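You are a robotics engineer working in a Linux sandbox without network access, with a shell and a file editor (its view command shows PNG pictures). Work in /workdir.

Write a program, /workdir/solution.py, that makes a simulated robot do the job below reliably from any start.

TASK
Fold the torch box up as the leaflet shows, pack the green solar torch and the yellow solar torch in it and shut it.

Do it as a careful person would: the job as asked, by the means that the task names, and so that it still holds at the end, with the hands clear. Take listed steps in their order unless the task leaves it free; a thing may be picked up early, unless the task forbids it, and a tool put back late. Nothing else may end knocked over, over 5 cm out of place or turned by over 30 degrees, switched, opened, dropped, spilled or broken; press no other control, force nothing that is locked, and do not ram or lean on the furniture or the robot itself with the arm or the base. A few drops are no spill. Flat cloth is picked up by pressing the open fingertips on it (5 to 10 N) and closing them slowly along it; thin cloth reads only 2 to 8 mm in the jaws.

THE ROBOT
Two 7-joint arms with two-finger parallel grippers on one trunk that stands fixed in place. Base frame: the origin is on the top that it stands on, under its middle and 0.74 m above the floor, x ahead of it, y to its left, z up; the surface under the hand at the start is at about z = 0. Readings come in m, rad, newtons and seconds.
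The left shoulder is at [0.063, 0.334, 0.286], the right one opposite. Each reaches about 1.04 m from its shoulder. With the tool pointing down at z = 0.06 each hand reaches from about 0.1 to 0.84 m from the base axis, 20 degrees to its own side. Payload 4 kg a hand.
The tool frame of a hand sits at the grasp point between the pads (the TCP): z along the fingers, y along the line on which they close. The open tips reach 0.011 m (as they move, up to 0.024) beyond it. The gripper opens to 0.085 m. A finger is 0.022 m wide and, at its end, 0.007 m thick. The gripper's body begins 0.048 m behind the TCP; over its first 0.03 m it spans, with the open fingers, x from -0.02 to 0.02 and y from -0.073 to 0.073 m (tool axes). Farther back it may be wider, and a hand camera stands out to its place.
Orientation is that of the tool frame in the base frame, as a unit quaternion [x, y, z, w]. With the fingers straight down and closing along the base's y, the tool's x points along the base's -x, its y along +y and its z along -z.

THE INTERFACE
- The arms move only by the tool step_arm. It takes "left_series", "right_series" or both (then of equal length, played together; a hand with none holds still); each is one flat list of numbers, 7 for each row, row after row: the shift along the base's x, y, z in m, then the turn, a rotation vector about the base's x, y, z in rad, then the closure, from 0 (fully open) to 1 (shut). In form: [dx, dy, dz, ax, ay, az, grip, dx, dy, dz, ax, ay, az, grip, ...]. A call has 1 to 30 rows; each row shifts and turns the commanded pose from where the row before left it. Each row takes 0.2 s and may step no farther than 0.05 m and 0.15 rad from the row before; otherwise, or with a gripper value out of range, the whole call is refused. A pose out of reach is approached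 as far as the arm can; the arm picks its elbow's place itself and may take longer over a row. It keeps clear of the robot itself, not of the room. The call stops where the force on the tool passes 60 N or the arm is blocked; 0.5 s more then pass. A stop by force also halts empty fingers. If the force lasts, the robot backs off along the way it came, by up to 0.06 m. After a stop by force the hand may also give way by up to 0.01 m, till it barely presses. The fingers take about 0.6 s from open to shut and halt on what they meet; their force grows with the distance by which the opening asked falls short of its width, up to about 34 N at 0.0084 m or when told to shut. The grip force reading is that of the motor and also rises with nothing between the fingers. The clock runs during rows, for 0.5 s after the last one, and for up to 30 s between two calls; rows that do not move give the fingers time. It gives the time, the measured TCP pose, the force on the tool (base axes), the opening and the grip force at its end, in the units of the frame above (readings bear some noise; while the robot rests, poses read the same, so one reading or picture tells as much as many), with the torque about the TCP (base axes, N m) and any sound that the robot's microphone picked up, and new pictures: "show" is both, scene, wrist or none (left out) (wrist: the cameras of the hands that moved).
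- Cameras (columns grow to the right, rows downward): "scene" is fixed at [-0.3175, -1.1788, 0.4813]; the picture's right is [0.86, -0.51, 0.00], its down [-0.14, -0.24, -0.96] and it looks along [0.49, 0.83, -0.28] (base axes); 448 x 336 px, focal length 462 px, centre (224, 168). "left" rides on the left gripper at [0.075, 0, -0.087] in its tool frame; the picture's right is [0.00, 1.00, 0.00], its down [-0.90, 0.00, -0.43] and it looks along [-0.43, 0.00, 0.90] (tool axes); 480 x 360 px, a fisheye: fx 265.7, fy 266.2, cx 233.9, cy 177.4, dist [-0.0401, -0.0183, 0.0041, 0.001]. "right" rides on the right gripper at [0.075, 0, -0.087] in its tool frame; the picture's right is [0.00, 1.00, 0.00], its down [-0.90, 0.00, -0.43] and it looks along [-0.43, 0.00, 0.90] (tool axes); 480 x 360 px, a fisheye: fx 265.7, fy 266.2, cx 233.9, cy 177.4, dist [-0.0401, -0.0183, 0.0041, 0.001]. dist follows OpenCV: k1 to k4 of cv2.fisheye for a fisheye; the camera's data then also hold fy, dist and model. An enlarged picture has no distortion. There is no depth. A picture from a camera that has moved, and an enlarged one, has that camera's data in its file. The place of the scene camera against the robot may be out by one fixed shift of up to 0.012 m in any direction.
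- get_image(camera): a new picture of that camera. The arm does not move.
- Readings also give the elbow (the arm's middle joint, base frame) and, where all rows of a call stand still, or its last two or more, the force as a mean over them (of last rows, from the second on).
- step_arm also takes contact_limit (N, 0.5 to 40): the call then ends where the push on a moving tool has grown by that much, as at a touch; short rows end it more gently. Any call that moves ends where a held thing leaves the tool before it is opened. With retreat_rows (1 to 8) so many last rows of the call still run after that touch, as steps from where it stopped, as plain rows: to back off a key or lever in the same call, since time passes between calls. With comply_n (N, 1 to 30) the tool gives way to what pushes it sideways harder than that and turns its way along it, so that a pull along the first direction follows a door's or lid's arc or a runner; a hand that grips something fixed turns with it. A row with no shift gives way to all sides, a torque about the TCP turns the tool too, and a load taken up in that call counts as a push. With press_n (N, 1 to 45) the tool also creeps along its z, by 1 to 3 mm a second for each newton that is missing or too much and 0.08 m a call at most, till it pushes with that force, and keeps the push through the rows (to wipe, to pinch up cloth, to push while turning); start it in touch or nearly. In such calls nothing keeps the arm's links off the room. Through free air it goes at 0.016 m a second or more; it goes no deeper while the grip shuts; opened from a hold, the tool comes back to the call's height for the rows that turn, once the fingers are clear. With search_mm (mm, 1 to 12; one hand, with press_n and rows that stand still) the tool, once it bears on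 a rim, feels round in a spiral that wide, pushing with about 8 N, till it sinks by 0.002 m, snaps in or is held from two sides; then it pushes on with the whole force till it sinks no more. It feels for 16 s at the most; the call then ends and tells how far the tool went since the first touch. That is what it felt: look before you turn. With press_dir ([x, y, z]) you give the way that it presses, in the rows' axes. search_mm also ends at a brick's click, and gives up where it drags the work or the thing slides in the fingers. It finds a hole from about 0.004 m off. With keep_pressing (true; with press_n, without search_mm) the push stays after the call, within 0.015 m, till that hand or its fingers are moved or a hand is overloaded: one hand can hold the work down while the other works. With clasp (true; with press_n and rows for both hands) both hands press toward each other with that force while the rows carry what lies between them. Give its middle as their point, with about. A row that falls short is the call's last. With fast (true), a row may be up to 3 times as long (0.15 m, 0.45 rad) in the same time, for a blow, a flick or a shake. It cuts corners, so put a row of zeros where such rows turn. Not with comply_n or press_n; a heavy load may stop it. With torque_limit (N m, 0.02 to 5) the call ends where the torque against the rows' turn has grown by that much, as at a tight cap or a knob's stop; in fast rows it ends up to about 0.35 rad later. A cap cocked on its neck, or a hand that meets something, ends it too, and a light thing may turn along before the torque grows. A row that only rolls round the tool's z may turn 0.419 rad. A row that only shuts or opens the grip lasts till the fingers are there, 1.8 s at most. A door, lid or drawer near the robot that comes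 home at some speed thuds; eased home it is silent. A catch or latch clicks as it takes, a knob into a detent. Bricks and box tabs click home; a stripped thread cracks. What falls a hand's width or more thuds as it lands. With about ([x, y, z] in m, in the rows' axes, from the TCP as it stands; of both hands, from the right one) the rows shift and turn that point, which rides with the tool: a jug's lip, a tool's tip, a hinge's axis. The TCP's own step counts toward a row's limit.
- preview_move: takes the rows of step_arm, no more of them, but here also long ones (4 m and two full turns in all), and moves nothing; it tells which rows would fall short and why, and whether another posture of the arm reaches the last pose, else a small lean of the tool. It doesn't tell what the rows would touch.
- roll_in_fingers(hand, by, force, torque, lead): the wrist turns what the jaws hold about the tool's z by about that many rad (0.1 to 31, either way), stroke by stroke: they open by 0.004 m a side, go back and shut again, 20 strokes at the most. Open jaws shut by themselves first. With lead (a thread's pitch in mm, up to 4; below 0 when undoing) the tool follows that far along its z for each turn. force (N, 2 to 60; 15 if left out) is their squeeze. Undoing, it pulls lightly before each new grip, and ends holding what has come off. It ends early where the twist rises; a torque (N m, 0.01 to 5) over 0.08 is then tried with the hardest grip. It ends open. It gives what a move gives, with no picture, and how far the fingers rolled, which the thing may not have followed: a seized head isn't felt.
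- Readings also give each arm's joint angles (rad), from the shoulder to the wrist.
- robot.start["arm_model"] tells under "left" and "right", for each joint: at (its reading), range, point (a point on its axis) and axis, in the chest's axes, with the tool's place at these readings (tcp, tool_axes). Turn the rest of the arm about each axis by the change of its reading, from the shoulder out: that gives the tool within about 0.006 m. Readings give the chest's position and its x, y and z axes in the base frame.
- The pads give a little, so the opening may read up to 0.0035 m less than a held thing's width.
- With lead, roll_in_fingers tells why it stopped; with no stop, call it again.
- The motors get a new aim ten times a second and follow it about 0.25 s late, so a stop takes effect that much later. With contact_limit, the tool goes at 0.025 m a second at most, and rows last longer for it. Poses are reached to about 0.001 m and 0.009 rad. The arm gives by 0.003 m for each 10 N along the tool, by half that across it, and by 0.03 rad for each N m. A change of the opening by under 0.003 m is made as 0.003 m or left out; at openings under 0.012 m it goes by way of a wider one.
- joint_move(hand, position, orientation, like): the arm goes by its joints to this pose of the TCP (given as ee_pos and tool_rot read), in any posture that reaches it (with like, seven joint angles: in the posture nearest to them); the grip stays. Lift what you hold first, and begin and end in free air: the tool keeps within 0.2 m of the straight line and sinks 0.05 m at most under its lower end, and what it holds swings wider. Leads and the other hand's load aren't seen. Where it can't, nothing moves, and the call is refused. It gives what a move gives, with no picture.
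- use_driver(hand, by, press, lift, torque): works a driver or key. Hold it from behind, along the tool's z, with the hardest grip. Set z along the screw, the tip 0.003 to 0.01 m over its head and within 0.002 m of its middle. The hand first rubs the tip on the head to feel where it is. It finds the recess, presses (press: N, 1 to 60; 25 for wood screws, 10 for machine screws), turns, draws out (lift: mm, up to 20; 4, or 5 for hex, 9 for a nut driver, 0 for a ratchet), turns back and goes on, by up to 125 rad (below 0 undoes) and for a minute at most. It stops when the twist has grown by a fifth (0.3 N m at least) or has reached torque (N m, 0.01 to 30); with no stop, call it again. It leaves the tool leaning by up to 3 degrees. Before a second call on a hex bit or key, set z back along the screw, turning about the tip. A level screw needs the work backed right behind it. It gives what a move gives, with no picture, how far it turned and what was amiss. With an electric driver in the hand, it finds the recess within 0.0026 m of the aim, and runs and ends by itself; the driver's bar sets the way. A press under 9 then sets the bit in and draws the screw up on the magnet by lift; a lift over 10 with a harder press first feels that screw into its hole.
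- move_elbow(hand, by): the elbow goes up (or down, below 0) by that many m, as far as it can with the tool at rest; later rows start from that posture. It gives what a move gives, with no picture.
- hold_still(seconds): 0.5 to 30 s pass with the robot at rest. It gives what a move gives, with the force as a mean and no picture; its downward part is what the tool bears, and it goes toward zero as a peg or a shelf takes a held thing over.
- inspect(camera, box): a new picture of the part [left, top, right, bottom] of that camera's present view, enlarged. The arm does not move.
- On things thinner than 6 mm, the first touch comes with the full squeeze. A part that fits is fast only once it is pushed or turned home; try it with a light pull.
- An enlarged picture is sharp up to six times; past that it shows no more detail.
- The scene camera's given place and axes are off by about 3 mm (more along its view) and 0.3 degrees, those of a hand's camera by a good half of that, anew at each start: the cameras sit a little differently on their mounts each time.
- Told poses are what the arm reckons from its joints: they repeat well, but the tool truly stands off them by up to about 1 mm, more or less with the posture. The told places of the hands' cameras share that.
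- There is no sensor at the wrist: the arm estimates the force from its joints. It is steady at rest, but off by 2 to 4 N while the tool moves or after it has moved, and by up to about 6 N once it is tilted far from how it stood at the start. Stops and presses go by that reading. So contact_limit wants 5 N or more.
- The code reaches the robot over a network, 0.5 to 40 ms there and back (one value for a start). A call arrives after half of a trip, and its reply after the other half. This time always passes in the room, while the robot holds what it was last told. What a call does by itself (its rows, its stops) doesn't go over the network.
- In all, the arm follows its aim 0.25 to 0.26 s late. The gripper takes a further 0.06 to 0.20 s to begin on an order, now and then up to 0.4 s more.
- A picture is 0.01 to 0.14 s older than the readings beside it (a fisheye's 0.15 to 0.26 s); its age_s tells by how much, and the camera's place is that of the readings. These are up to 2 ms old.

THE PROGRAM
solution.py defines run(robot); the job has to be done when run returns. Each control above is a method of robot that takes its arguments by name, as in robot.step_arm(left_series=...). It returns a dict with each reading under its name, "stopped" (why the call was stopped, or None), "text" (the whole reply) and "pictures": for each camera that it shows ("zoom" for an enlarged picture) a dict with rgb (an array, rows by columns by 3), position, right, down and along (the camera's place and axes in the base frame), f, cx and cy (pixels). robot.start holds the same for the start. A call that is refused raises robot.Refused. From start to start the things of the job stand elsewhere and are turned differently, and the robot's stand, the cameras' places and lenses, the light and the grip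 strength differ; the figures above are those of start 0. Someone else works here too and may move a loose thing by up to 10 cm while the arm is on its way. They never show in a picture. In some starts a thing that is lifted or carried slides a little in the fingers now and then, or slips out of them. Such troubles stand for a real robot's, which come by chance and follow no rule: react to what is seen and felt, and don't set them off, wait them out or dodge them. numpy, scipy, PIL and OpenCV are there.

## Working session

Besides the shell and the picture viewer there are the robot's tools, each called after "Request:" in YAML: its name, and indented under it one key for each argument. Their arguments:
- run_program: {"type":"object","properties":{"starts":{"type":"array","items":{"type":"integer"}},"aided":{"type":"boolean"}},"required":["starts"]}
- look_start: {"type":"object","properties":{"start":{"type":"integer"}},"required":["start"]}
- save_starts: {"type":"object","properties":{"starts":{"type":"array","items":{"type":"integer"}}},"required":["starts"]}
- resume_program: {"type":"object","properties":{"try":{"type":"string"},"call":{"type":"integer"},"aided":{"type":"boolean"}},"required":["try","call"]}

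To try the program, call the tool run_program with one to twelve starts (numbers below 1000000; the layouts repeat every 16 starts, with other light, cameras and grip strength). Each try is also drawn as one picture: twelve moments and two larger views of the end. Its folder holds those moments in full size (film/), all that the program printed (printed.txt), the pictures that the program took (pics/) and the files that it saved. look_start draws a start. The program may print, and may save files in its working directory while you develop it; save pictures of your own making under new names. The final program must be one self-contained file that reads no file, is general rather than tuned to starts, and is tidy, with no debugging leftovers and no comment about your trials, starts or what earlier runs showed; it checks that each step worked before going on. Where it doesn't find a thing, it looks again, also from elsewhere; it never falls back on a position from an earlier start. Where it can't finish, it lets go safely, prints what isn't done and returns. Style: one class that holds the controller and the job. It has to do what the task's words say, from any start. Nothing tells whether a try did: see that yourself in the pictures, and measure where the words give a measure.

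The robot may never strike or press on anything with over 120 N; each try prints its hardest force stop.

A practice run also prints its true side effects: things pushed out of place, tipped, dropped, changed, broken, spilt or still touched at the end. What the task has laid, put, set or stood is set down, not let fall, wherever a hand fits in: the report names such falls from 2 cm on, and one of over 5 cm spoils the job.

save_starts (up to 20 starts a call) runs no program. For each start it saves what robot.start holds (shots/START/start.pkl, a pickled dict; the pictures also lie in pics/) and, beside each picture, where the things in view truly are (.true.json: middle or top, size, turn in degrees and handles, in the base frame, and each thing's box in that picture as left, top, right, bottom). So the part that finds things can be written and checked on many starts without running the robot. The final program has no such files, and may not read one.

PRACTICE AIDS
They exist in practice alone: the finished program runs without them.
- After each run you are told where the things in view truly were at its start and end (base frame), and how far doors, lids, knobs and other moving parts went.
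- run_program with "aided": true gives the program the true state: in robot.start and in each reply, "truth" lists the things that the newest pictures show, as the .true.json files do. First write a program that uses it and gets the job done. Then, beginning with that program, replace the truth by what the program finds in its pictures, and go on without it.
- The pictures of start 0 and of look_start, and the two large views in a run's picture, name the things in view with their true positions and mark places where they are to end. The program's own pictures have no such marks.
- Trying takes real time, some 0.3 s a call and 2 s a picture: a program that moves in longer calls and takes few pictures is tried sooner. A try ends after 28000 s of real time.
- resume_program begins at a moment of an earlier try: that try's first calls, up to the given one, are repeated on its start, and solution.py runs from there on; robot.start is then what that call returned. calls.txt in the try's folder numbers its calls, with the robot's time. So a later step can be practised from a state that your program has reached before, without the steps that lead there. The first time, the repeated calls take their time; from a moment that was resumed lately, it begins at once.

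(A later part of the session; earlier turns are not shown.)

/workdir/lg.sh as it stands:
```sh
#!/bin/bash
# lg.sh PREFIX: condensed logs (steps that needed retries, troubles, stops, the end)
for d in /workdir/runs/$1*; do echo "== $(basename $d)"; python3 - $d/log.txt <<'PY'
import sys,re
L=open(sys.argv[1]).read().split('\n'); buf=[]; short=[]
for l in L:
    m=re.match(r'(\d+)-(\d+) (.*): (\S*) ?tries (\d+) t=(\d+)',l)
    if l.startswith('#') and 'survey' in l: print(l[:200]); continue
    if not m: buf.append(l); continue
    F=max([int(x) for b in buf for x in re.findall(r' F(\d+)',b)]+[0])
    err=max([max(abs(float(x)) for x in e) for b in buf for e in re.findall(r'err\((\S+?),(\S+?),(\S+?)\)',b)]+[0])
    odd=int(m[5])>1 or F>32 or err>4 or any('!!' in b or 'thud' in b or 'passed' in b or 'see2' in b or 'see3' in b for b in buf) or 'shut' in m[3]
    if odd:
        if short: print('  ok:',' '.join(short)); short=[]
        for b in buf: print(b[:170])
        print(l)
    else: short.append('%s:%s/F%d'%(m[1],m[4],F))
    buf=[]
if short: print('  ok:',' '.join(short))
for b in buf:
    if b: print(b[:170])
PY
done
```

```bash
cd /workdir; ./lg.sh 102 | grep -v -e survey -e twisted
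```

```text
== 102_start208
  ok: 6:/F0 45:r29/F19 98:r22/F22 270:l30/F4 297:r30/F4 338:r30/F4 353:l14/F3 381:r17/F25 455:l19/F22 516:l30/F13 556:l30/F18 592:r28/F19 651:r19/F3 690:/F5
  #748 see1 (0.245,-0.151,-1.5) bw=89/None lid=92/None flap=88/None ag 0.980 st 0.000 F5
719-748 shut the lid: r21 tries 1 t=1699
!! The box is folded, packed and shut.
== 102_start209
  ok: 6:/F0 45:r30/F20 118:l27/F24 185:r30/F3 211:l25/F3 237:l30/F2 252:r13/F3 279:l18/F19
   [343] pry 2.6/-1.5 3.4 4.9 4.7
  #355 see1 (0.275,-0.058,-175.1) bw=4/None lid=8/None flap=17/None ag 0.989 st 0.000 F21
  #383 see1 (0.275,-0.058,-175.0) lid=11/None ag 0.989 st 0.000 F21
  #409 see1 (0.276,-0.059,-175.0)  ag 0.988 st 0.000 F19
  #422 see1 (0.276,-0.058,-175.0)  ag 0.990 st 0.000 F1
  #439 torches [array([   0.119,   -0.633, -147.4  ]), array([ 0.238, -0.661, 45.   ])] []
  #468 see1 (0.276,-0.059,-174.9) bw=7/None lid=5/None ag 0.986 st 0.000 F20
  #482 see1 (0.275,-0.058,-174.8) lid=8/None rs=88/None ag 0.989 st 0.000 F3
  #501 torches [array([   0.118,   -0.633, -147.4  ]), array([ 0.239, -0.661, 46.5  ])] []
  #535 see1 (0.276,-0.060,-174.8) bw=4/None lid=10/None ag 0.986 st 0.000 F17
  #547 see1 (0.276,-0.058,-174.8)  ag 0.988 st 0.000 F2
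  #565 torches [array([   0.119,   -0.632, -147.4  ]), array([ 0.241, -0.658, 44.5  ])] []
  #595 see1 (0.276,-0.060,-174.8) bw=7/None lid=5/None flap=19/None ag 0.984 st 0.000 F17
324-595 raise the back wall: r28 tries 6 t=1277
!! Not done: the robot could not raise the back wall, and the steps after that are left.
== 102_start211
  ok: 6:/F0 45:r30/F16 116:r24/F17 198:l30/F3 224:r30/F3 265:r30/F3 280:l23/F4
   [339] pry 1.9/-1.5 3.3 -0.8
  #367 see1 (0.265,0.064,3.3) rs=92/None ag 0.986 st 0.000 F24
   [392] pry 0.8/-1.7 2.0 3.5 0.5
  #417 see1 (0.265,0.063,3.3)  ag 0.986 st 0.000 F23
   [444] pry 0.2/-1.5 1.7 3.2 -0.1
   [455] heard: click, click
  #466 see1 (0.265,0.062,3.2) fw=90/None wt=90/None iw=90/None ag 0.987 st 0.000 F22
318-466 roll the front wall into its slots: r24 tries 3 t=995
  #488 see1 (0.216,-0.115,-12.0)  ag 0.982 st 0.000 F3
   [513] pry 1.0/-1.6 2.6 3.9 3.7
  #531 see1 (0.215,-0.115,-12.0) bw=4/None lid=9/None flap=17/None ag 0.982 st 0.000 F22
  #569 see1 (0.215,-0.115,-12.0) rs=90/None ag 0.978 st 0.000 F21
  #606 see1 (0.215,-0.115,-12.0) bw=6/None lid=6/None ag 0.977 st 0.000 F21
  #620 see1 (0.214,-0.116,-12.2) bw=4/None lid=9/None flap=19/None ag 0.983 st 0.000 F3
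  #636 torches [array([  0.502,   0.42 , 134.6  ]), array([ 0.319, -0.458,  0.8  ])] []
  #660 see1 (0.215,-0.115,-12.1) lid=6/None ag 0.985 st 0.000 F17
  #671 see1 (0.214,-0.116,-12.2) lid=9/None ag 0.987 st 0.000 F2
  #685 torches [array([  0.503,   0.42 , 135.   ]), array([ 0.319, -0.459,  0.   ])] []
  #715 see1 (0.215,-0.115,-12.2)  ag 0.988 st 0.000 F23
  #724 see1 (0.214,-0.116,-12.2) lid=11/None ag 0.986 st 0.000 F2
  #739 torches [array([  0.502,   0.42 , 135.   ]), array([ 0.318, -0.459,  0.4  ])] []
  #764 see1 (0.215,-0.115,-12.1) lid=9/None ag 0.986 st 0.000 F21
466-764 raise the back wall: l14 tries 6 t=1691
!! Not done: the robot could not raise the back wall, and the steps after that are left.
== 102_start215
  ok: 6:/F0 45:l26/F26 94:l22/F21 152:r30/F16 181:l30/F12 243:l30/F12 283:r30/F11
   [334] pry 1.6/-1.6 2.4 3.9 0.3
  #361 see1 (0.269,-0.031,-178.5) rfe=90/None ag 0.979 st 0.000 F24
  #383 see1 (0.270,-0.057,-180.1)  ag 0.987 st 0.000 F3
   [403] pry 2.8/-1.6 2.9 2.8 4.0 0.3
  #431 see1 (0.269,-0.059,179.9)  ag 0.981 st 0.000 F20
   [458] pry 1.8/-1.5 3.3 -0.1
   [469] heard: click, click
  #479 see1 (0.268,-0.058,180.1) fw=90/None wt=90/None iw=90/None ag 0.982 st 0.000 F26
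315-479 roll the front wall into its slots: l25 tries 3 t=988
   [499] pry 0.7/0.1 2.2 3.2 2.8
!! While trying to raise the back wall: the box does not look as it should.
  #545 see1 (0.269,-0.056,-179.5) bw=22/None lid=10/None flap=17/None ag 0.992 st 0.000 F22
  #563 torches [array([  0.189,  -0.618, 152.3  ]), array([   0.031,    0.168, -175.1  ])] []
479-563 raise the back wall: r28 tries 2 t=1177
  #576 see1 (0.268,-0.056,-178.1) bw=17/None ag 0.986 st 0.000 F6
!! While trying to crease the flap: the box does not rest on its back wall.
  #588 see1 (0.269,-0.053,-178.0)  ag 0.993 st 0.000 F3
  #606 torches [array([  0.189,  -0.618, 151.9  ]), array([   0.03 ,    0.168, -175.5  ])] []
  #615 see1 (0.267,-0.056,-178.0) floor=19/None bw=0/None lid=6/None ag 0.980 st 0.000 F3
   [623] pin 10N lean 0
  #635 see1 (0.267,-0.057,-177.9) lid=1/None flap=58/None ag 0.979 st 0.000 F12
563-635 crease the flap: r30 tries 2 t=1322
  ok: 635:r30/F14 663:l29/F19 723:l21/F4 770:/F3
  #834 see1 (0.245,0.157,-178.7) fw=92/None bw=88/None lid=89/None flap=88/None ag 0.963 st 0.000 F3
791-834 shut the lid: l24 tries 1 t=1750
!! The box is folded, packed and shut.
== 102_start216
  ok: 6:/F0
!! While trying to raise the left side: there is no place to lay a torch aside.
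  #58 see1 (0.000,0.174,172.2)  ag 0.971 st 0.000 F4
  #84 torches [array([   0.047,   -0.22 , -169.5  ]), array([  0.045,   0.486, 140.6  ])] []
  #93 grasp left w=44.5 [ 0.059 -0.217  0.033] None
  #120 see1 (0.000,0.174,172.2)  ag 0.971 st 0.000 F4
  #120 push left [  0.      0.174 172.158] -> [  0.068   0.134 173.523]
  #136 see1 (0.070,0.150,170.5)  ag 0.977 st 0.000 F7
  !! pushed [  0.07    0.15  170.494]
   [161] pry 0.3/-0.9 0.8 2.3 3.8 3.5
   [178] left hand out of reach, approached as far as the arm can: row 13 (row 13: joint 1 at its end (1 is at the shoulder); short by 0.018 m and 0.105 rad) [('left', ar
!! While trying to raise the left side: the left hand was short of its aim.
   [179] left hand out of reach, approached as far as the arm can: row 2 (row 2: joint 1 at its end (1 is at the shoulder); short by 0.019 m and 0.105 rad) [('left', arra
   [182] untwist left [-2.997, -0.571, -1.41] -> [-0.757, 0.175, 0.14] [0.304 0.621 0.32 ]
  #190 see1 (0.070,0.149,170.5) ls=93/None lfe=-30/None lbe=-29/None ag 0.971 st 0.000 F24
  #215 torches [array([ 0.16 ,  0.571, 91.1  ]), array([  0.045,   0.486, 141.   ])] []
45-215 raise the left side: r28 tries 3 t=439
  ok: 215:l30/F23 270:l24/F12 355:r26/F9 421:r18/F12 469:r30/F9 520:r14/F18 572:l16/F22 625:l30/F14 714:r18/F22 768:l29/F15
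  #814 see1 (0.155,-0.147,-11.8) floor=0/None bw=26/None ag 0.986 st 0.000 F2
  #828 see1 (0.124,-0.145,-47.7) bw=24/None lid=2/None ag 0.987 st 0.000 F3
  #839 grasp left w=42.8 [0.16  0.575 0.029] None
   [846] stop: stopped in row 1 (left hand): the force on the tool changed by as much as was asked; the commanded pose now li
!! While trying to pack the first torch: something is in the way of the left hand.
   [853] stop: stopped in row 3 (left hand): the force on the tool changed by as much as was asked; the commanded pose now li
   [854] heard: thud
  #861 see1 (0.112,-0.294,-41.6) lid=4/None lw=89/None ag 0.926 st 0.067 F36
  #875 torches [array([  0.161,   0.594, -89.2  ]), array([  0.045,   0.485, 139.5  ])] []
!! While trying to pack the first torch: the box is not where it was.
  #899 see1 (0.132,-0.272,-43.7) flap=60/None rw=87/None lw=91/None ag 0.937 st 0.112 F4
  #914 torches [array([  0.16 ,   0.595, -90.8  ]), array([  0.044,   0.486, 140.3  ])] []
   [919] heard: thud
!! While trying to pack the first torch: the box does not look as it should.
!! While trying to pack the first torch: the box does not look as it should.
!! While trying to pack the first torch: the box does not look as it should.
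!! While trying to pack the first torch: the box does not look as it should.
802-1053 pack the first torch: l27 tries 6 t=2335
!! Not done: the robot could not pack the first torch, and the steps after that are left.
== 102_start218
  ok: 6:/F0
  #54 grasp right w=42.5 [ 0.181 -0.565  0.029] None
  #80 see2 (0.201,-0.167,164.1)  ag 0.940 st 0.000 F3
   [98] pin 8N lean 25
   [108] pry 1.2/-1.5 1.9 3.3 4.3
  #123 see1 (0.200,-0.167,164.1) ls=93/None lfe=-30/None lbe=-30/None ag 0.986 st 0.000 F16
45-123 raise the left side: r30 tries 1 t=263
  ok: 123:l18/F22 158:r30/F5 249:l30/F4 277:l30/F3 292:r18/F3 318:l25/F20
   [411] pry 1.9/-1.5 3.3 4.3
  #425 see1 (0.271,-0.058,-179.4) bw=9/None lid=8/None flap=16/None rs=89/None ag 0.987 st 0.000 F19
  #451 see1 (0.271,-0.059,-179.3) bw=3/None lid=10/None ls=89/None ag 0.986 st 0.000 F18
  #478 see1 (0.271,-0.059,-179.2) bw=5/None lid=8/None ag 0.984 st 0.000 F19
  #489 see1 (0.270,-0.061,-179.2)  ag 0.982 st 0.000 F3
  #503 torches [array([ 0.158, -0.663,  0.   ]), array([ 0.32 , -0.642, 91.1  ])] []
  #511 grasp right w=42.1 [ 0.32  -0.654  0.029] None
   [518] stop: stopped in row 3 (right hand): the force on the tool changed by as much as was asked; the commanded pose now l
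  #526 see1 (0.270,-0.061,-179.2) flap=14/None ag 0.983 st 0.000 F3
  #558 see1 (0.272,-0.059,-179.1) bw=7/None lid=4/None flap=17/None ag 0.985 st 0.000 F20
  #569 see1 (0.270,-0.061,-179.1) lid=6/None ag 0.982 st 0.000 F5
  #583 torches [array([ 0.157, -0.661,  0.   ]), array([ 0.319, -0.681, 90.   ])] []
  #613 see1 (0.272,-0.060,-179.1) bw=3/None lid=12/None flap=15/None ag 0.985 st 0.000 F16
  #627 see1 (0.270,-0.061,-179.0)  ag 0.983 st 0.000 F3
  #642 torches [array([ 0.158, -0.662,  0.   ]), array([ 0.319, -0.681, 90.   ])] []
  #672 see1 (0.272,-0.061,-179.0) bw=8/None lid=4/None flap=17/None ag 0.984 st 0.000 F21
392-672 raise the back wall: r28 tries 6 t=1486
!! Not done: the robot could not raise the back wall, and the steps after that are left.
```

```bash
cd /workdir; ls; wc -l src/*.py dev/src_v7/*.py
```

```text
__pycache__
a.png
b.png
dev
dump.py
gripview.py
lg.sh
m_scene.png
main.py
main2.py
mk.sh
mont.py
montage.py
ortho.py
pics
res.sh
runs
shots
solution.py
src
start0
topdown.py
tv.py
   435 src/a_head.py
   250 src/b_motion.py
   178 src/c_look.py
   263 src/d_plan.py
   588 src/e_steps.py
   433 dev/src_v7/a_head.py
   250 dev/src_v7/b_motion.py
   175 dev/src_v7/c_look.py
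   257 dev/src_v7/d_plan.py
   568 dev/src_v7/e_steps.py
  3397 total
```

```bash
cd /workdir; cat src/e_steps.py
```

```text
    # ------------------------------------------------------------------ handling the card

    def approach(self, hand, key, grip):
        """Bring a hand to hover over a key while the other one is at home."""
        self.go_home(other(hand))
        self.travel(hand, key[0] + HOVER * UP, key[1], grip)
        self.check_box(self.view(hand))

    def pin(self, plan, wanted=0.008):
        """Hold the card down with the shut fingertips of the hand that does not fold; its lag tells how hard."""
        hand = other(plan.hand)
        self.approach(hand, plan.pin, 1.0)
        self.lower(hand, (plan.pin[0] + 0.006 * UP, None))
        lag = -0.005
        for _ in range(4):
            self.shift(hand, (lag - wanted) * UP, step=0.004)
            lag = self.pose(hand)[0][2] - self.aim[hand][0][2]
            if lag > wanted - 0.0014:
                return
        raise Trouble("the card is not pinned")

    def unpin(self, plan):
        self.shift(other(plan.hand), 0.025 * UP, step=0.012)

    def nip(self, hand, key):
        self.lower(hand, key[:2])
        self.take_hold(hand, "card", 0.75, 0.9, 1.0)

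    def drag(self, handle, hand, poses):
        """Take a side between the fingers and slide the box through the poses."""
        first, *keys = self.dragging_stroke(handle, np.vstack([pose_of(self.box), poses]))
        self.approach(hand, (first[0] - HOVER * (first[1][:, 2] + UP), first[1]), 0.55)
        self.nip(hand, first)
        self.outcomes = [posed(pose) for pose in poses[::-1]]
        self.move(hand, [(p + 0.001 * UP, axes) for p, axes, _ in keys] + [keys[-1][:2]], step=0.015, swing=0.05)
        self.box, self.outcomes = {**self.box, **posed(poses[-1])}, [{}]
        self.release(hand, 0.65)
        self.shift(hand, -0.05 * keys[-1][1][:, 2], step=0.02)
        self.see_box()

    def push(self, keys, hand, poses):
        """Slide the flat blank through the poses, with a fingertip that runs on the table."""
        self.approach(hand, keys[0], 1.0)
        self.lower(hand, (keys[0][0] + 0.008 * UP, None))
        self.outcomes = [posed(poses[-1])]
        self.move(hand, keys + shifted(keys[-1:], keys[0][0] - keys[1][0]), step=0.005)
        self.box, self.outcomes = {**self.box, **posed(poses[-1])}, [{}]
        self.shift(hand, 0.04 * UP, step=0.02)
        self.see_box()

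    @staticmethod
    def leading(point, inward, camera):
        """The key that puts the leading edge of the shut fingertips at the point."""
        axes = downward(camera)
        return point - axes @ [np.sign(camera @ inward) * PAD_HALF, 0, TIP], axes, 1.0

    def prying_stroke(self, hinge, outward, length, camera, angle=38):
        """Push on the edge of a flat panel, carry it a little way up by friction and let it go.

        None if the finger would catch the table's edge instead."""
        def key(degrees, radius):
            return self.leading(hinge + radius * raised(outward, degrees) - depth * UP, -outward, camera)

        margin = self.support(hinge + length * outward)
        if -0.012 < margin < 0.018:
            return None
        depth = 0.0015 if margin > 0 else 0.003
        return ([key(0, length + 0.008)], [key(a, length - 0.003) for a in np.linspace(0, angle, 9)],
                [key(angle, length + 0.012), key(0.7 * angle, length + 0.012), key(14, length + 0.012)])

    def pry_up(self, hand, approach, lift, release, bite):
        """Play a prying stroke, fitted to where the edge stops the finger and by a bite beyond. Returns the edge's offset."""
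        inward = unit(lift[0][0] - approach[-1][0])
        self.travel(hand, approach[0][0] + 0.01 * UP, *approach[0][1:])
        self.move(hand, approach, step=0.006)
        reached = -np.inf
        for extra in np.arange(-0.003, 0.0085, 0.0016):
            self.move(hand, [(lift[0][0] + extra * inward, None)], step=0.003)
            before, reached = reached, (self.pose(hand)[0] - lift[0][0]) @ inward
            if extra - reached > (0.0028 if reached - before < 0.0008 else 0.006):
                break
        else:
            raise Trouble("the finger does not feel the edge of the card")
        offset = (reached + 0.003) * inward
        self.move(hand, shifted(lift, offset + bite * inward), step=0.008)
        self.wait(3)
        self.move(hand, shifted(release, offset), step=0.015)
        return offset

    def get_under(self, plan, pry, keys, lifted, bite=0.0):
        """Bring the finger under a panel, prying that up unless it is lifted already. Returns the keys, fitted to its edge."""
        if not lifted:
            return shifted(keys, self.pry_up(plan.hand, *pry, bite + 0.0003 * self.attempt))
        self.travel(plan.hand, keys[0][0] + 0.01 * UP, *keys[0][1:])
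        return keys

    def folding_stroke(self, hinge, outward, length, angle, camera):
        """Come under the lifted edge, walk the panel upright, then fold it over by its back."""
        points = [hinge + (length + 0.01) * outward + 0.003 * UP]
        for a in [*np.arange(16, 90, 7.0), *np.arange(90, angle, 10.0), angle]:
            back = hinge + CARD / 2 * raised(outward, a - 90)
            points.append(back + length * raised(outward, a) - 0.001 * outward - (0.015 + back[2]) * UP if a < 90
                          else back + (length - 0.016) * raised(outward, a) + CARD / 2 * UP)
        return [self.leading(point, -outward, camera) for point in points]

    def fold_over(self, panel, hinges, way, length, spots, favourite, angle, outcome):
        """Crease a panel that lies on the table so far that it springs back to where it is wanted.

        hinges are (cost, u, v) on its crease; way is the direction in u and v in which it lies."""
        def strokes():
            outward, found = way[0] * self.across + way[1] * self.along, []
            for (cost, u, v), facing in itertools.product(hinges, (1, -1)):
                pry = self.prying_stroke(self.at(u, v), outward, length, facing * outward)
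                fold = self.folding_stroke(self.at(u, v), outward, length, angle, facing * outward)
                found += [(cost, sum(pry, []) + fold, (pry, fold, outward))] if pry else []
            return found

        plan = self.prepare(strokes, lambda: self.pins(spots), [{panel: a} for a in np.linspace(0, angle, 13)], favourite)
        hand, (pry, fold, outward) = plan.hand, plan.stroke
        self.pin(plan)
        self.outcomes = [outcome] + [{panel: a} for a in (1, 20, 35, 50, 65, 78, 104)]
        fold = self.get_under(plan, pry, fold, self.angle(panel) > 11 + 4 * self.attempt)
        self.move(hand, fold, step=0.01)
        self.wait(7)
        back = fold[:-int(angle / 20) - 2:-1]
        self.move(hand, back + [(back[-1][0] + 0.015 * outward, None)], step=0.015)
        self.shift(hand, 0.04 * UP)
        self.unpin(plan)
        self.see_box(0.04 + 0.75 * hinges[0][2])

    # ------------------------------------------------------------------ the leaflet's steps

    def raise_side(self, side):
        name = SIDES[side]
        hinges = [(0.02 * abs(v), side * SIDE_U, v) for v in (0, -0.035, 0.035, -0.068, 0.068)]
        spots = [(0.02 * abs(v) + 0.02 * abs(u), -side * u, v) for u in (0.0, 0.025, 0.05, -0.015) for v in (0, -0.06, 0.06)]
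        self.fold_over(f"{name} side", hinges, (side, 0), WALL, spots, TRAY_STATION, 163 if self.angle(f"{name} side") > 70 else 160,
                       {f"{name} side": 92, f"{name} front ear": -30, f"{name} back ear": -30})

    def fold_ear(self, side, end):
        """Take an ear between the fingers and turn it about its crease into the box.

        A loose box turns along, which leaves the ear short of square: near the table's edge and on a second go it is pinned."""
        def strokes():
            hinge = self.side_point(side, end * EAR_V, 0.046 + TIP)
            ways = [np.cos(a) * end * self.along - np.sin(a) * side * self.across
                    for a in np.radians(np.linspace(self.angle(ear), 153, 21))]
            options = [[(hinge + 0.042 * way, downward(facing * way), 0.55 if way is ways[0] else 1.0) for way in ways]
                       for facing in (1, -1)]
            return [(0.0, keys, keys) for keys in options]

        ear = f"{SIDES[side]} {ENDS[end]} ear"
        spots = [(0.0, u, v) for u in (0, -0.06, 0.06) for v in (-0.2, -0.12, 0.12, 0.2, 0.28)]
        pinned = self.angle(ear) > 45 or min(self.support(place(box)) for box in (self.box, self.station(TRAY_STATION))) < 0.07
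        plan = self.prepare(strokes, (lambda: self.pins(spots)) if pinned else None, [{ear: a} for a in range(0, 150, 30)], TRAY_STATION)
        hand, keys, yaw = plan.hand, plan.stroke, self.box["yaw"]
        if pinned:
            self.pin(plan, 0.004)
            self.travel(hand, keys[0][0] + HOVER * UP, *keys[0][1:])
        else:
            self.approach(hand, keys[0], 0.55)
        self.nip(hand, keys[0])
        self.outcomes = [{ear: a} for a in (87, -30, -10, 10)]
        self.move(hand, keys[1:])
        self.wait(7)
        self.move(hand, keys[:2 if self.angle(ear) > 45 else 12:-1])
        self.release(hand, 0.75)
        self.shift(hand, 0.04 * UP, step=0.02)
        if pinned:
            self.unpin(plan)
        self.see_box()
        if self.angle(ear) > 45:
            self.box[ear] = max(90 - 1.15 * abs(wrap(self.box["yaw"] - yaw)), 60)

    def front_point(self, u, root, roll, reach):
        """A point on the outer face of the inner wall, for given angles of the front wall and of the roll."""
        def way(degrees):
            return raised(-self.along, degrees)

        return (self.at(u, -END_V, CARD / 2) + WALL * way(root) + 0.005 * way(root + roll / 2)
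                + reach * way(root + roll) + CARD / 2 * way(root + roll - 90))

    def front_stroke(self, u, first, second, sway):
        """Lift the far edge of the inner wall, push the front wall upright, then roll the wall over."""
        def swayed(axes, part=1.0):
            return turn(np.cross(UP, self.far * self.across), sway * part) @ axes

        def nose(point, lean=0.0, under=0.0):
            axes = swayed(downward(first * self.along, lean, -self.along), (lean / 30) ** 2)
            return point - axes @ [first * PAD_HALF, 0, TIP - under], axes, 1.0

        def fork(point, lean, opening, offset):
            axes = swayed(downward(second * self.across, lean, -self.along))
            ahead = np.sign(axes[:, 1] @ self.along) * axes[:, 1]
            return point - offset * ahead - tip_reach(opening) * axes[:, 2], axes, 1 - opening / OPENING

        pry = self.prying_stroke(self.at(u, -END_V), -self.along, FRONT, first * self.along, 52)
        lift = [nose(self.at(u, -END_V - FRONT - 0.01, 0.005))]
        lift += [nose(self.front_point(u, root, roll, 0.063), lean, under) for root, roll, lean, under in
                 ((12, 2, 5, 0.023), (17, 6, 18, 0.022), (22, 10, 30, 0.023), (28, 14, 30, 0.026), (35, 16, 30, 0.028))]
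        lift += [nose(self.front_point(u, root, 18, 0.037), 30) for root in (45, 55, 65, 75, 85, 90)]
        roll = [fork(self.front_point(u, 90, roll, 0.037), 30, opening, opening / 2 + PAD_THICK)
                for roll, opening in ((30, 0), (35, 0.02), (45, 0.045), (58, 0.045), (70, 0.045))]
        roll += [fork(self.at(u, -END_V - CARD / 2, z), lean, opening, -opening / 2) for z, lean, opening in
                 ((0.054, 30, 0.045), (0.052, 15, 0.045), (0.046, 0, 0.045), (0.032, 0, 0.04),
                  (0.024, 0, 0.032), (0.02, 0, 0.026), (0.021, 0, 0.02), (0.023, 0, 0.012))]
        if self.angle("inner wall") > 40:
            return [], [], [fork(self.at(u, -END_V - out, z), 30, 0.07, -0.035) for out, z in ((0.06, 0.04), (0.002, 0.05))] + roll[5:]
        return pry, lift, roll

    def lock_tabs(self, hand):
        """Close the fingers lightly on the double wall, easing it up, then push it down till its tabs click."""
        for inward, opening in ((0.0025, 0.003), (0.0, 0.003), (0.0, 0.0), (0.0, 0.0)):
            if self.width(hand) > 0.009:
                self.move(hand, [(self.aim[hand][0] + 0.002 * UP - inward * self.along, None, 1 - opening / OPENING)], rest=2)
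        for opening in (0.003,) * 6 + (0.0015,) * 2:
            if not self.clicks and self.width(hand) < 0.009:
                self.move(hand, [(self.aim[hand][0] - 0.003 * UP, None, 1 - opening / OPENING)], step=0.002, rest=1)
        self.set_grip(hand, 0.7)

    def roll_front_wall(self):
        def strokes():
            found = []
            for u, first, second, sway in itertools.product((0, 0.02, -0.02), (1, -1), (1, -1), (0, 12)):
                pry, lift, roll = self.front_stroke(u, first, second, sway)
                if pry is not None:
                    found.append((0.05 * abs(u) + 0.0004 * sway, sum(pry, []) + lift + roll, (pry, lift, roll)))
            return found

        def state(root, roll):
            return {"front wall": root, "wall top": roll / 2, "inner wall": roll / 2}

        spots = [(0.02 * v, u, v) for u in (0, -0.03, 0.03) for v in (0.02, 0.04, 0.055)]
        states = [state(a, 0) for a in range(15, 90, 15)] + [state(90, a) for a in range(30, 181, 15)]
        plan = self.prepare(strokes, lambda: self.pins(spots), states, TRAY_STATION)
        hand, (pry, lift, roll) = plan.hand, plan.stroke
        self.pin(plan)
        self.outcomes = [state(90, 180)] + [state(*pair) for pair in itertools.product((1, 15, 30, 45, 55), (0, 30, 60, 90, 110))]
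        self.clicks = 0
        keys = self.get_under(plan, pry, lift + roll, self.angle("front wall") > 12, 0.0004)
        if lift:
            self.move(hand, keys[:len(lift)], step=0.008, swing=0.07)
            self.wait(3)
        self.move(hand, keys[len(lift):], step=0.012, swing=0.1, rest=1)
        self.lock_tabs(hand)
        self.shift(hand, 0.075 * UP, step=0.02)
        self.unpin(plan)
        self.see_box()

    def lid_point(self, u, angles, reach):
        """A point on the outer face of the last panel, for angles of the back wall, the lid and the flap."""
        lengths = (WALL, LID)[:len(angles) - 1] + (reach,)
        return (self.at(u, END_V, CARD / 2) + CARD / 2 * raised(self.along, sum(angles) - 90)
                + sum(length * raised(self.along, a) for length, a in zip(lengths, np.cumsum(angles))))

    def behind_lid(self, u, facing, sway, angles, reach, lean, under=0.0):
        """The key that puts the leaning finger to a point behind the lid, its tip so far under that point."""
        axes = turn(np.cross(UP, self.far * self.across), sway * lean / 30) @ downward(facing * self.along, lean, self.along)
        return self.lid_point(u, angles, reach) - axes @ [-facing * PAD_HALF, 0, TIP - under], axes, 1.0

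    def raise_back_wall(self):
        """Pry the flap up a little, come under it and stand the back wall up with it.

        The fingertip stays on the flap, since it would catch in the crease."""
        def strokes():
            found = []
            for u, facing, sway in itertools.product(self.far * np.array([0, 0.035, -0.035, 0.065]), (1, -1), (0, 15)):
< truncated lines 268-329 >
...hat has been bent before is pushed at its crease instead, so that its wings still clear the ears."""
        def key(*stage):
            return self.behind_lid(u, facing, sway, *stage)

        low = [angles for angles in ((2, 9), (8, 12), (13, 14), (19, 14), (26, 14), (33, 14))
               if sum(angles) > self.slope() - 12 or angles[0] > 15]
        for u, facing, sway, slope in itertools.product(self.far * np.array([0, 0.04, -0.04, 0.07]), (1, -1), (0, 15), slopes):
            if self.angle("lid") > 20:
                keys = [key((back, self.angle("lid")), 0.012, min(130 - 1.3 * back, 30))
                        for back in np.linspace(self.angle("back wall") - 14, 90, 8)]
                keys = shifted(keys[:1], 0.02 * self.along) + keys + [key((90, 36), 0.04, 8)]
            else:
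                keys = [key(low[0], LID + 0.045, slope, 0.014)]
                keys += [key(angles, LID, slope, min(0.013 + 0.0005 * angles[0], 0.022)) for angles in low]
                keys += [key((back, 14), LID, 30, 0.022) for back in (40, 46)]
                keys += [key(angles, reach, lean) for angles, reach, lean in
                         (((54, 14), 0.135, 30), ((62, 14), 0.13, 30), ((66, 15), 0.1, 30), ((70, 16), 0.07, 30),
                          ((80, 18), 0.07, 27), ((90, 20), 0.07, 18), ((90, 32), 0.07, 8))]
            yield 0.05 * abs(u) + 0.0003 * sway - 0.0002 * (slope - 30), u, facing, keys

    def shutting_stroke(self, u, first, second):
        """Bend the lid over; then, with one finger on it, tuck the flap in with the other and press the lid home."""
        def fork(angles, reach, offset, opening=0.08):
            return (self.lid_point(u, angles, reach) + offset * self.along + tip_reach(opening) * UP,
                    downward(second * self.across), 1 - opening / OPENING)

        over = [self.leading(self.lid_point(u, (90, lid), reach), -self.along, first * self.along)
                for lid, reach in ((42, 0.075), (52, 0.09), (60, 0.11))] + [fork((90, 62), 0.13, PAD_THICK, 0)]
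        tuck = [fork(angles, reach, 0.04) for angles, reach in
                (((90, 61), 0.133), ((90, 62), LID), ((89, 62, 66), 0.018), ((89, 62, 66), 0.04), ((88, 63, 76), 0.039),
                 ((87, 64, 86), 0.038), ((86, 66, 96), 0.036), ((84, 70, 107), 0.035), ((84, 76, 105), 0.028), ((85, 80, 97), 0.021))]
        return over, tuck + [fork((87, lid), reach, -0.04) for lid, reach in ((81, 0.09), (86, 0.115), (90, 0.139), (93.5, 0.139))]

    def prepare_shutting(self):
        def strokes():
            found = []
            for (cost, u, first, upright), second in itertools.product(self.lid_strokes([30, 18]), (1, -1)):
                over, tuck = self.shutting_stroke(u, first, second)
                found.append((cost, upright + over + tuck, (upright + over, tuck)))
            return found

        states = [{"back wall": a, "lid": 14} for a in (50, 70)] + [{"back wall": 90, "lid": a} for a in (20, 45, 70)]
        return self.prepare(strokes, self.backstops, states, LID_STATION, joins=0.5)

    def shut_lid(self):
        """One hand brings the lid over and tucks the flap in; the other keeps the box from sliding away from it."""
        plan = self.prepare_shutting()
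        hand, (over, tuck) = plan.hand, plan.stroke
        self.approach(hand, over[0], 1.0)
        self.lower(hand, over[0])
        self.outcomes = [{"back wall": back, "lid": lid, "flap": flap} for back, lid, flap in
                         ((88, 92, 88), (88, 80, 80), (85, 65, 60), (60, 55, 60), (45, 45, 60), (39, 33, 60), (35, 8, 57))]
        self.move(hand, over, step=0.012, swing=0.1)
        self.box.update({"back wall": 90, "lid": 62})
        self.travel(other(hand), plan.pin[0] + 0.015 * self.along, *plan.pin[1:])
        self.move(other(hand), [plan.pin], step=0.005)
        if self.move(hand, tuck, step=0.008, contact_limit=16):
            raise Trouble("the flap does not go in")
        self.wait(7)
        self.shift(hand, 0.03 * UP, step=0.005)
        self.shift(other(hand), 0.02 * self.along + 0.01 * UP, step=0.01)
        self.wait(5)
        self.see_box()

    # ------------------------------------------------------------------ the torches

    @staticmethod
    def grasp(torch, facing, lean, roll):
        """The pose that holds a torch by its body, with the wrist leaning along it and rolled round it."""
        axes, origin = torch_frame(torch)
        ahead = np.array([1.0, 0.0, 0.0])
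        return origin + axes @ TORCH_GRIP + 0.0003 * abs(roll) * UP, axes @ turn(ahead, roll) @ downward(facing * ahead, lean, ahead)

    def plan_carry(self, torch, places, leans, rolls=(0,)):
        """The best way to take a torch by its body to one of the places (cost, torch)."""
        around = self.things()
        around = cKDTree(around[(around[:, 2] > 0.012) & (cKDTree(torch_points(torch)).query(around)[0] > 1e-6)])
        strokes = []
        for way in itertools.product((1, -1), leans, rolls):
            start = *self.grasp(torch, *way), 0.25
            ends = [(*self.grasp(goal, *way), 0.4) for _, goal in places]
            filled = self.shape(HANDS[0], [start, *ends], chained=False)[0][:, ARM_BALLS:]
            camera_clear = clearance(filled[:, :3], around) > 0.004
            if (camera_clear[0] and clearance(filled[0], around) > -0.008
                    and any(self.shape(hand, [start])[1][0] > SCANT for hand in HANDS)):
                strokes += [(cost + 0.0003 * abs(way[1]) + 0.001 * abs(way[2]), [start, end], (way, goal))
                            for (cost, goal), end, clear in zip(places, ends, camera_clear[1:]) if clear]
        return self.share(sorted(strokes, key=lambda stroke: stroke[0]), chained=False)

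    def carry(self, torch, plan, floor):
        hand, (way, goal) = plan.hand, plan.stroke
        position, axes = self.grasp(torch, *way)
        self.go_home(other(hand))
        self.travel(hand, position + HOVER * UP, axes, 0.15)
        views = [self.view(hand)]
        seen = fit_torch(views, torch)
        share, pixels = agreement(views, "torch", torch_faces(seen))
        if share < 0.85 or pixels < 1500 or np.linalg.norm(place(seen) - place(torch)) > 0.025:
            raise Trouble("the torch is not where it was")
        torch.update(seen)
        position, axes = self.grasp(torch, *way)
        self.lower(hand, (position + 0.05 * UP, axes, 0.25), (position, None))
        load = (torch_points(torch)[::3] - position) @ axes
        self.take_hold(hand, (position, axes, load), 0.35, 0.5, 1.0)
        if not 0.028 < self.width(hand) < 0.05:
            raise Trouble("the torch is not between the fingers")
        torch["held"] = True
        self.shift(hand, 0.02 * UP, step=0.01)
        position, axes = self.grasp(goal, *way)
        self.travel(hand, position + LIFT * UP, axes, load=load)
        view = self.view(hand)
        self.check_box(view)
        slid = slide_in_fingers(view, goal)
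        self.shift(hand, -slid, step=0.02)
        self.set_down(hand, position - slid + floor * UP)
        torch.update(goal, tilt=0.0, held=False)

    def set_down(self, hand, position):
        if self.width(hand) < 0.025:
            raise Trouble("the torch has slipped out")
        self.move(hand, [(position, None)], contact_limit=8)
        if self.pose(hand)[0][2] > position[2] + 0.02:
            raise Trouble("the torch does not go down")
        self.release(hand, 0.38)
        self.shift(hand, HOVER * UP, step=0.02)

    def park(self, torch, keep_clear=np.zeros((0, 4)), suits=bool):
        """Lay a torch aside in a place that suits, clear of the given balls and, if it can be, of where the box is yet to go."""
        rolled = {"front wall": 90, "wall top": 90, "inner wall": 90}
        stations = [{}, self.station(TRAY_STATION), {**self.station(LID_STATION), **rolled}]
        cards = [covering(card_faces({**self.box, **station}), 3) for station in stations[::2 if self.angle("inner wall") == 90 else 1]]
        corridor = cKDTree(np.vstack([a + part * (b - a) for a, b in zip(cards, cards[1:]) for part in np.linspace(0, 1, 5)]))
        grid = np.array(list(itertools.product(np.arange(-0.2, 0.6, 0.02), np.arange(-0.8, 0.81, 0.02), range(0, 180, 45))))
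        half = 0.06 * np.array([heading(yaw) for yaw in grid[:, 2]])
        middles = grid * [1, 1, 0] + 0.025 * UP
        bodies = balls(middles - half, middles + half, 0.03, 4)
        second = [torch_points(t) for t in self.torches if t is not torch]
        free = ((self.support(bodies).min(1) > 0.04) & (gap(bodies, self.fixtures()) > 0.02)
                & (clearance(bodies, cKDTree(np.vstack([*second, self.leaflet.data * [1, 1, 0]]))) > 0.04)
                & (clearance(bodies, cKDTree(np.vstack([cards[0], keep_clear[keep_clear[:, 3] == 0, :3]]))) > 0.025)
                & (gap(bodies, np.vstack([keep_clear[keep_clear[:, 3] > 0], self.post])) > 0.02))
        reach = np.min([np.linalg.norm(middles - shoulder * [1, 1, 0], axis=1) for shoulder in self.shoulder.values()], axis=0)
        costs = (0.3 * np.maximum(0.08 - clearance(bodies, corridor), 0) + 0.2 * np.maximum(0.08 - self.support(bodies).min(1), 0)
                 + 0.3 * np.maximum(0.28 - reach, 0) + 0.1 * np.maximum(0.15 - grid[:, 0], 0)
                 + 0.015 * np.linalg.norm(middles - place(torch), axis=1))
        places = ((costs[i], posed(grid[i] + [0, 0, flip])) for i in np.flatnonzero(free)[np.argsort(costs[free])][::2]
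                  for flip in (0, 180) if suits(posed(grid[i] + [0, 0, flip])))
        while batch := list(itertools.islice(places, 240)):
            if plan := self.plan_carry(torch, batch, (0, 15, -15, 30, -30), (0, 12, -12)):
                self.carry(torch, plan, 0.0)
                return self.see_box()
        raise Trouble("there is no place to lay a torch aside")

    def pack(self):
        """Lay the next torch in the box, across it; the second one goes head to tail with the first."""
        def plan_from(lying):
            places = [(0.0, posed(self.at(0, v) + [0, 0, self.box["yaw"] + spin])) for spin in turns]
            return self.plan_carry(lying, places, (0, 15, -15))

        if not self.packed:
            self.rest_on("floor")
            self.prepare_shutting()
        torch, v, turns = self.torches[0], -0.019, (0, 180)
        for first_v, first_turn in self.packed:
            v, turns = 0.044 if first_v < 0.012 else -0.019, [180 * (abs(first_turn) < 90)]
        plan = plan_from(torch)
        if plan:
            self.carry(torch, plan, CARD)
            views = self.see_box()
            torch.update(fit_torch(views, torch))
            if agreement(views, "torch", torch_faces(torch))[0] < 0.75:
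                raise Trouble("the torch does not lie where it was set down")
        if self.stowed(torch):
            self.count_packed(torch)
        elif not plan:
            self.park(torch, suits=plan_from)

    # ------------------------------------------------------------------ the job

    def let_go(self):
        """Put back what is carried, open the fingers that hold something and take both hands away."""
        for hand in sorted(HANDS, key=lambda h: -self.pose(h)[0][2]):
            self.aim[hand] = self.pose(hand)
            with contextlib.suppress(Trouble):
                if isinstance(self.holding[hand], tuple) and self.width(hand) > 0.025:
                    position, axes, load = self.holding[hand]
                    self.travel(hand, position + LIFT * UP, axes, load=load)
                    self.set_down(hand, position)
            with contextlib.suppress(Trouble):
                if self.holding[hand] or self.width(hand) > 0.002:
                    self.holding[hand] = None
                    self.release(hand, max(1 - (self.width(hand) + 0.016) / OPENING, 0))
                if self.pose(hand)[0][2] < 0.15:
                    self.shift(hand, 0.04 * UP, step=0.01)
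        for torch in self.torches:
            torch["held"] = False
        for hand in HANDS:
            try:
                self.go_home(hand)
            except Trouble:
                self.unwind(hand)

    def insist(self, what, finished, step):
        """Do a step till it is seen to be finished; after trouble, let go and look at everything anew."""
        self.wary, troubled = True, False
        for self.attempt in range(6):
            try:
                if troubled:
                    self.let_go()
                    if self.torches or self.packed:
                        self.see_box()
                    if self.torches:
                        self.see_torches()
                    troubled = False
                if not finished():
                    step()
                if finished():
                    return
                troubled = self.attempt > 1
            except Trouble as trouble:
                print(f"While trying to {what}: {trouble}.")
                troubled = True
        raise Trouble(f"the robot could not {what}")

    def steps(self):
        """The job in its order: what a step is for, how to tell that it is finished, and the step."""
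        def stands(panel, least):
            return lambda: self.angle(panel) >= least

        yield "find the blank and the torches", lambda: self.torches, self.survey
        sides = self.far, -self.far
        for side in sides:
            yield f"raise the {SIDES[side]} side", stands(f"{SIDES[side]} side", 87), functools.partial(self.raise_side, side)
        for end, side in itertools.product((1, -1), sides):
            ear = f"{SIDES[side]} {ENDS[end]} ear"
            yield f"fold the {ear} in", stands(ear, 80), functools.partial(self.fold_ear, side, end)
        yield "roll the front wall into its slots", lambda: self.angle("inner wall") == 90 and self.clicks, self.roll_front_wall
        yield "raise the back wall", lambda: self.slope() + self.angle("floor") > 24, self.raise_back_wall
        yield "crease the flap", stands("flap", 48), self.fold_flap
        for side in sides:
            yield f"crease the {SIDES[side]} wing", stands(f"{SIDES[side]} wing", 86), functools.partial(self.fold_wing, side)
        yield "pack the first torch", lambda: len(self.packed) > 0, self.pack
        yield "pack the second torch", lambda: len(self.packed) > 1, self.pack
        yield "shut the lid", lambda: self.slope() > 172, self.shut_lid

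    def work(self):
        try:
            for hand in sorted(HANDS, key=lambda h: -self.pose(h)[0][1] * self.shoulder[h][1]):
                self.unwind(hand)
            for step in self.steps():
                self.insist(*step)
            print("The box is folded, packed and shut.")
        except Trouble as trouble:
            print(f"Not done: {trouble}, and the steps after that are left.")
        with contextlib.suppress(Trouble):
            self.let_go()


def run(robot):
    TorchPacker(robot).work()
```

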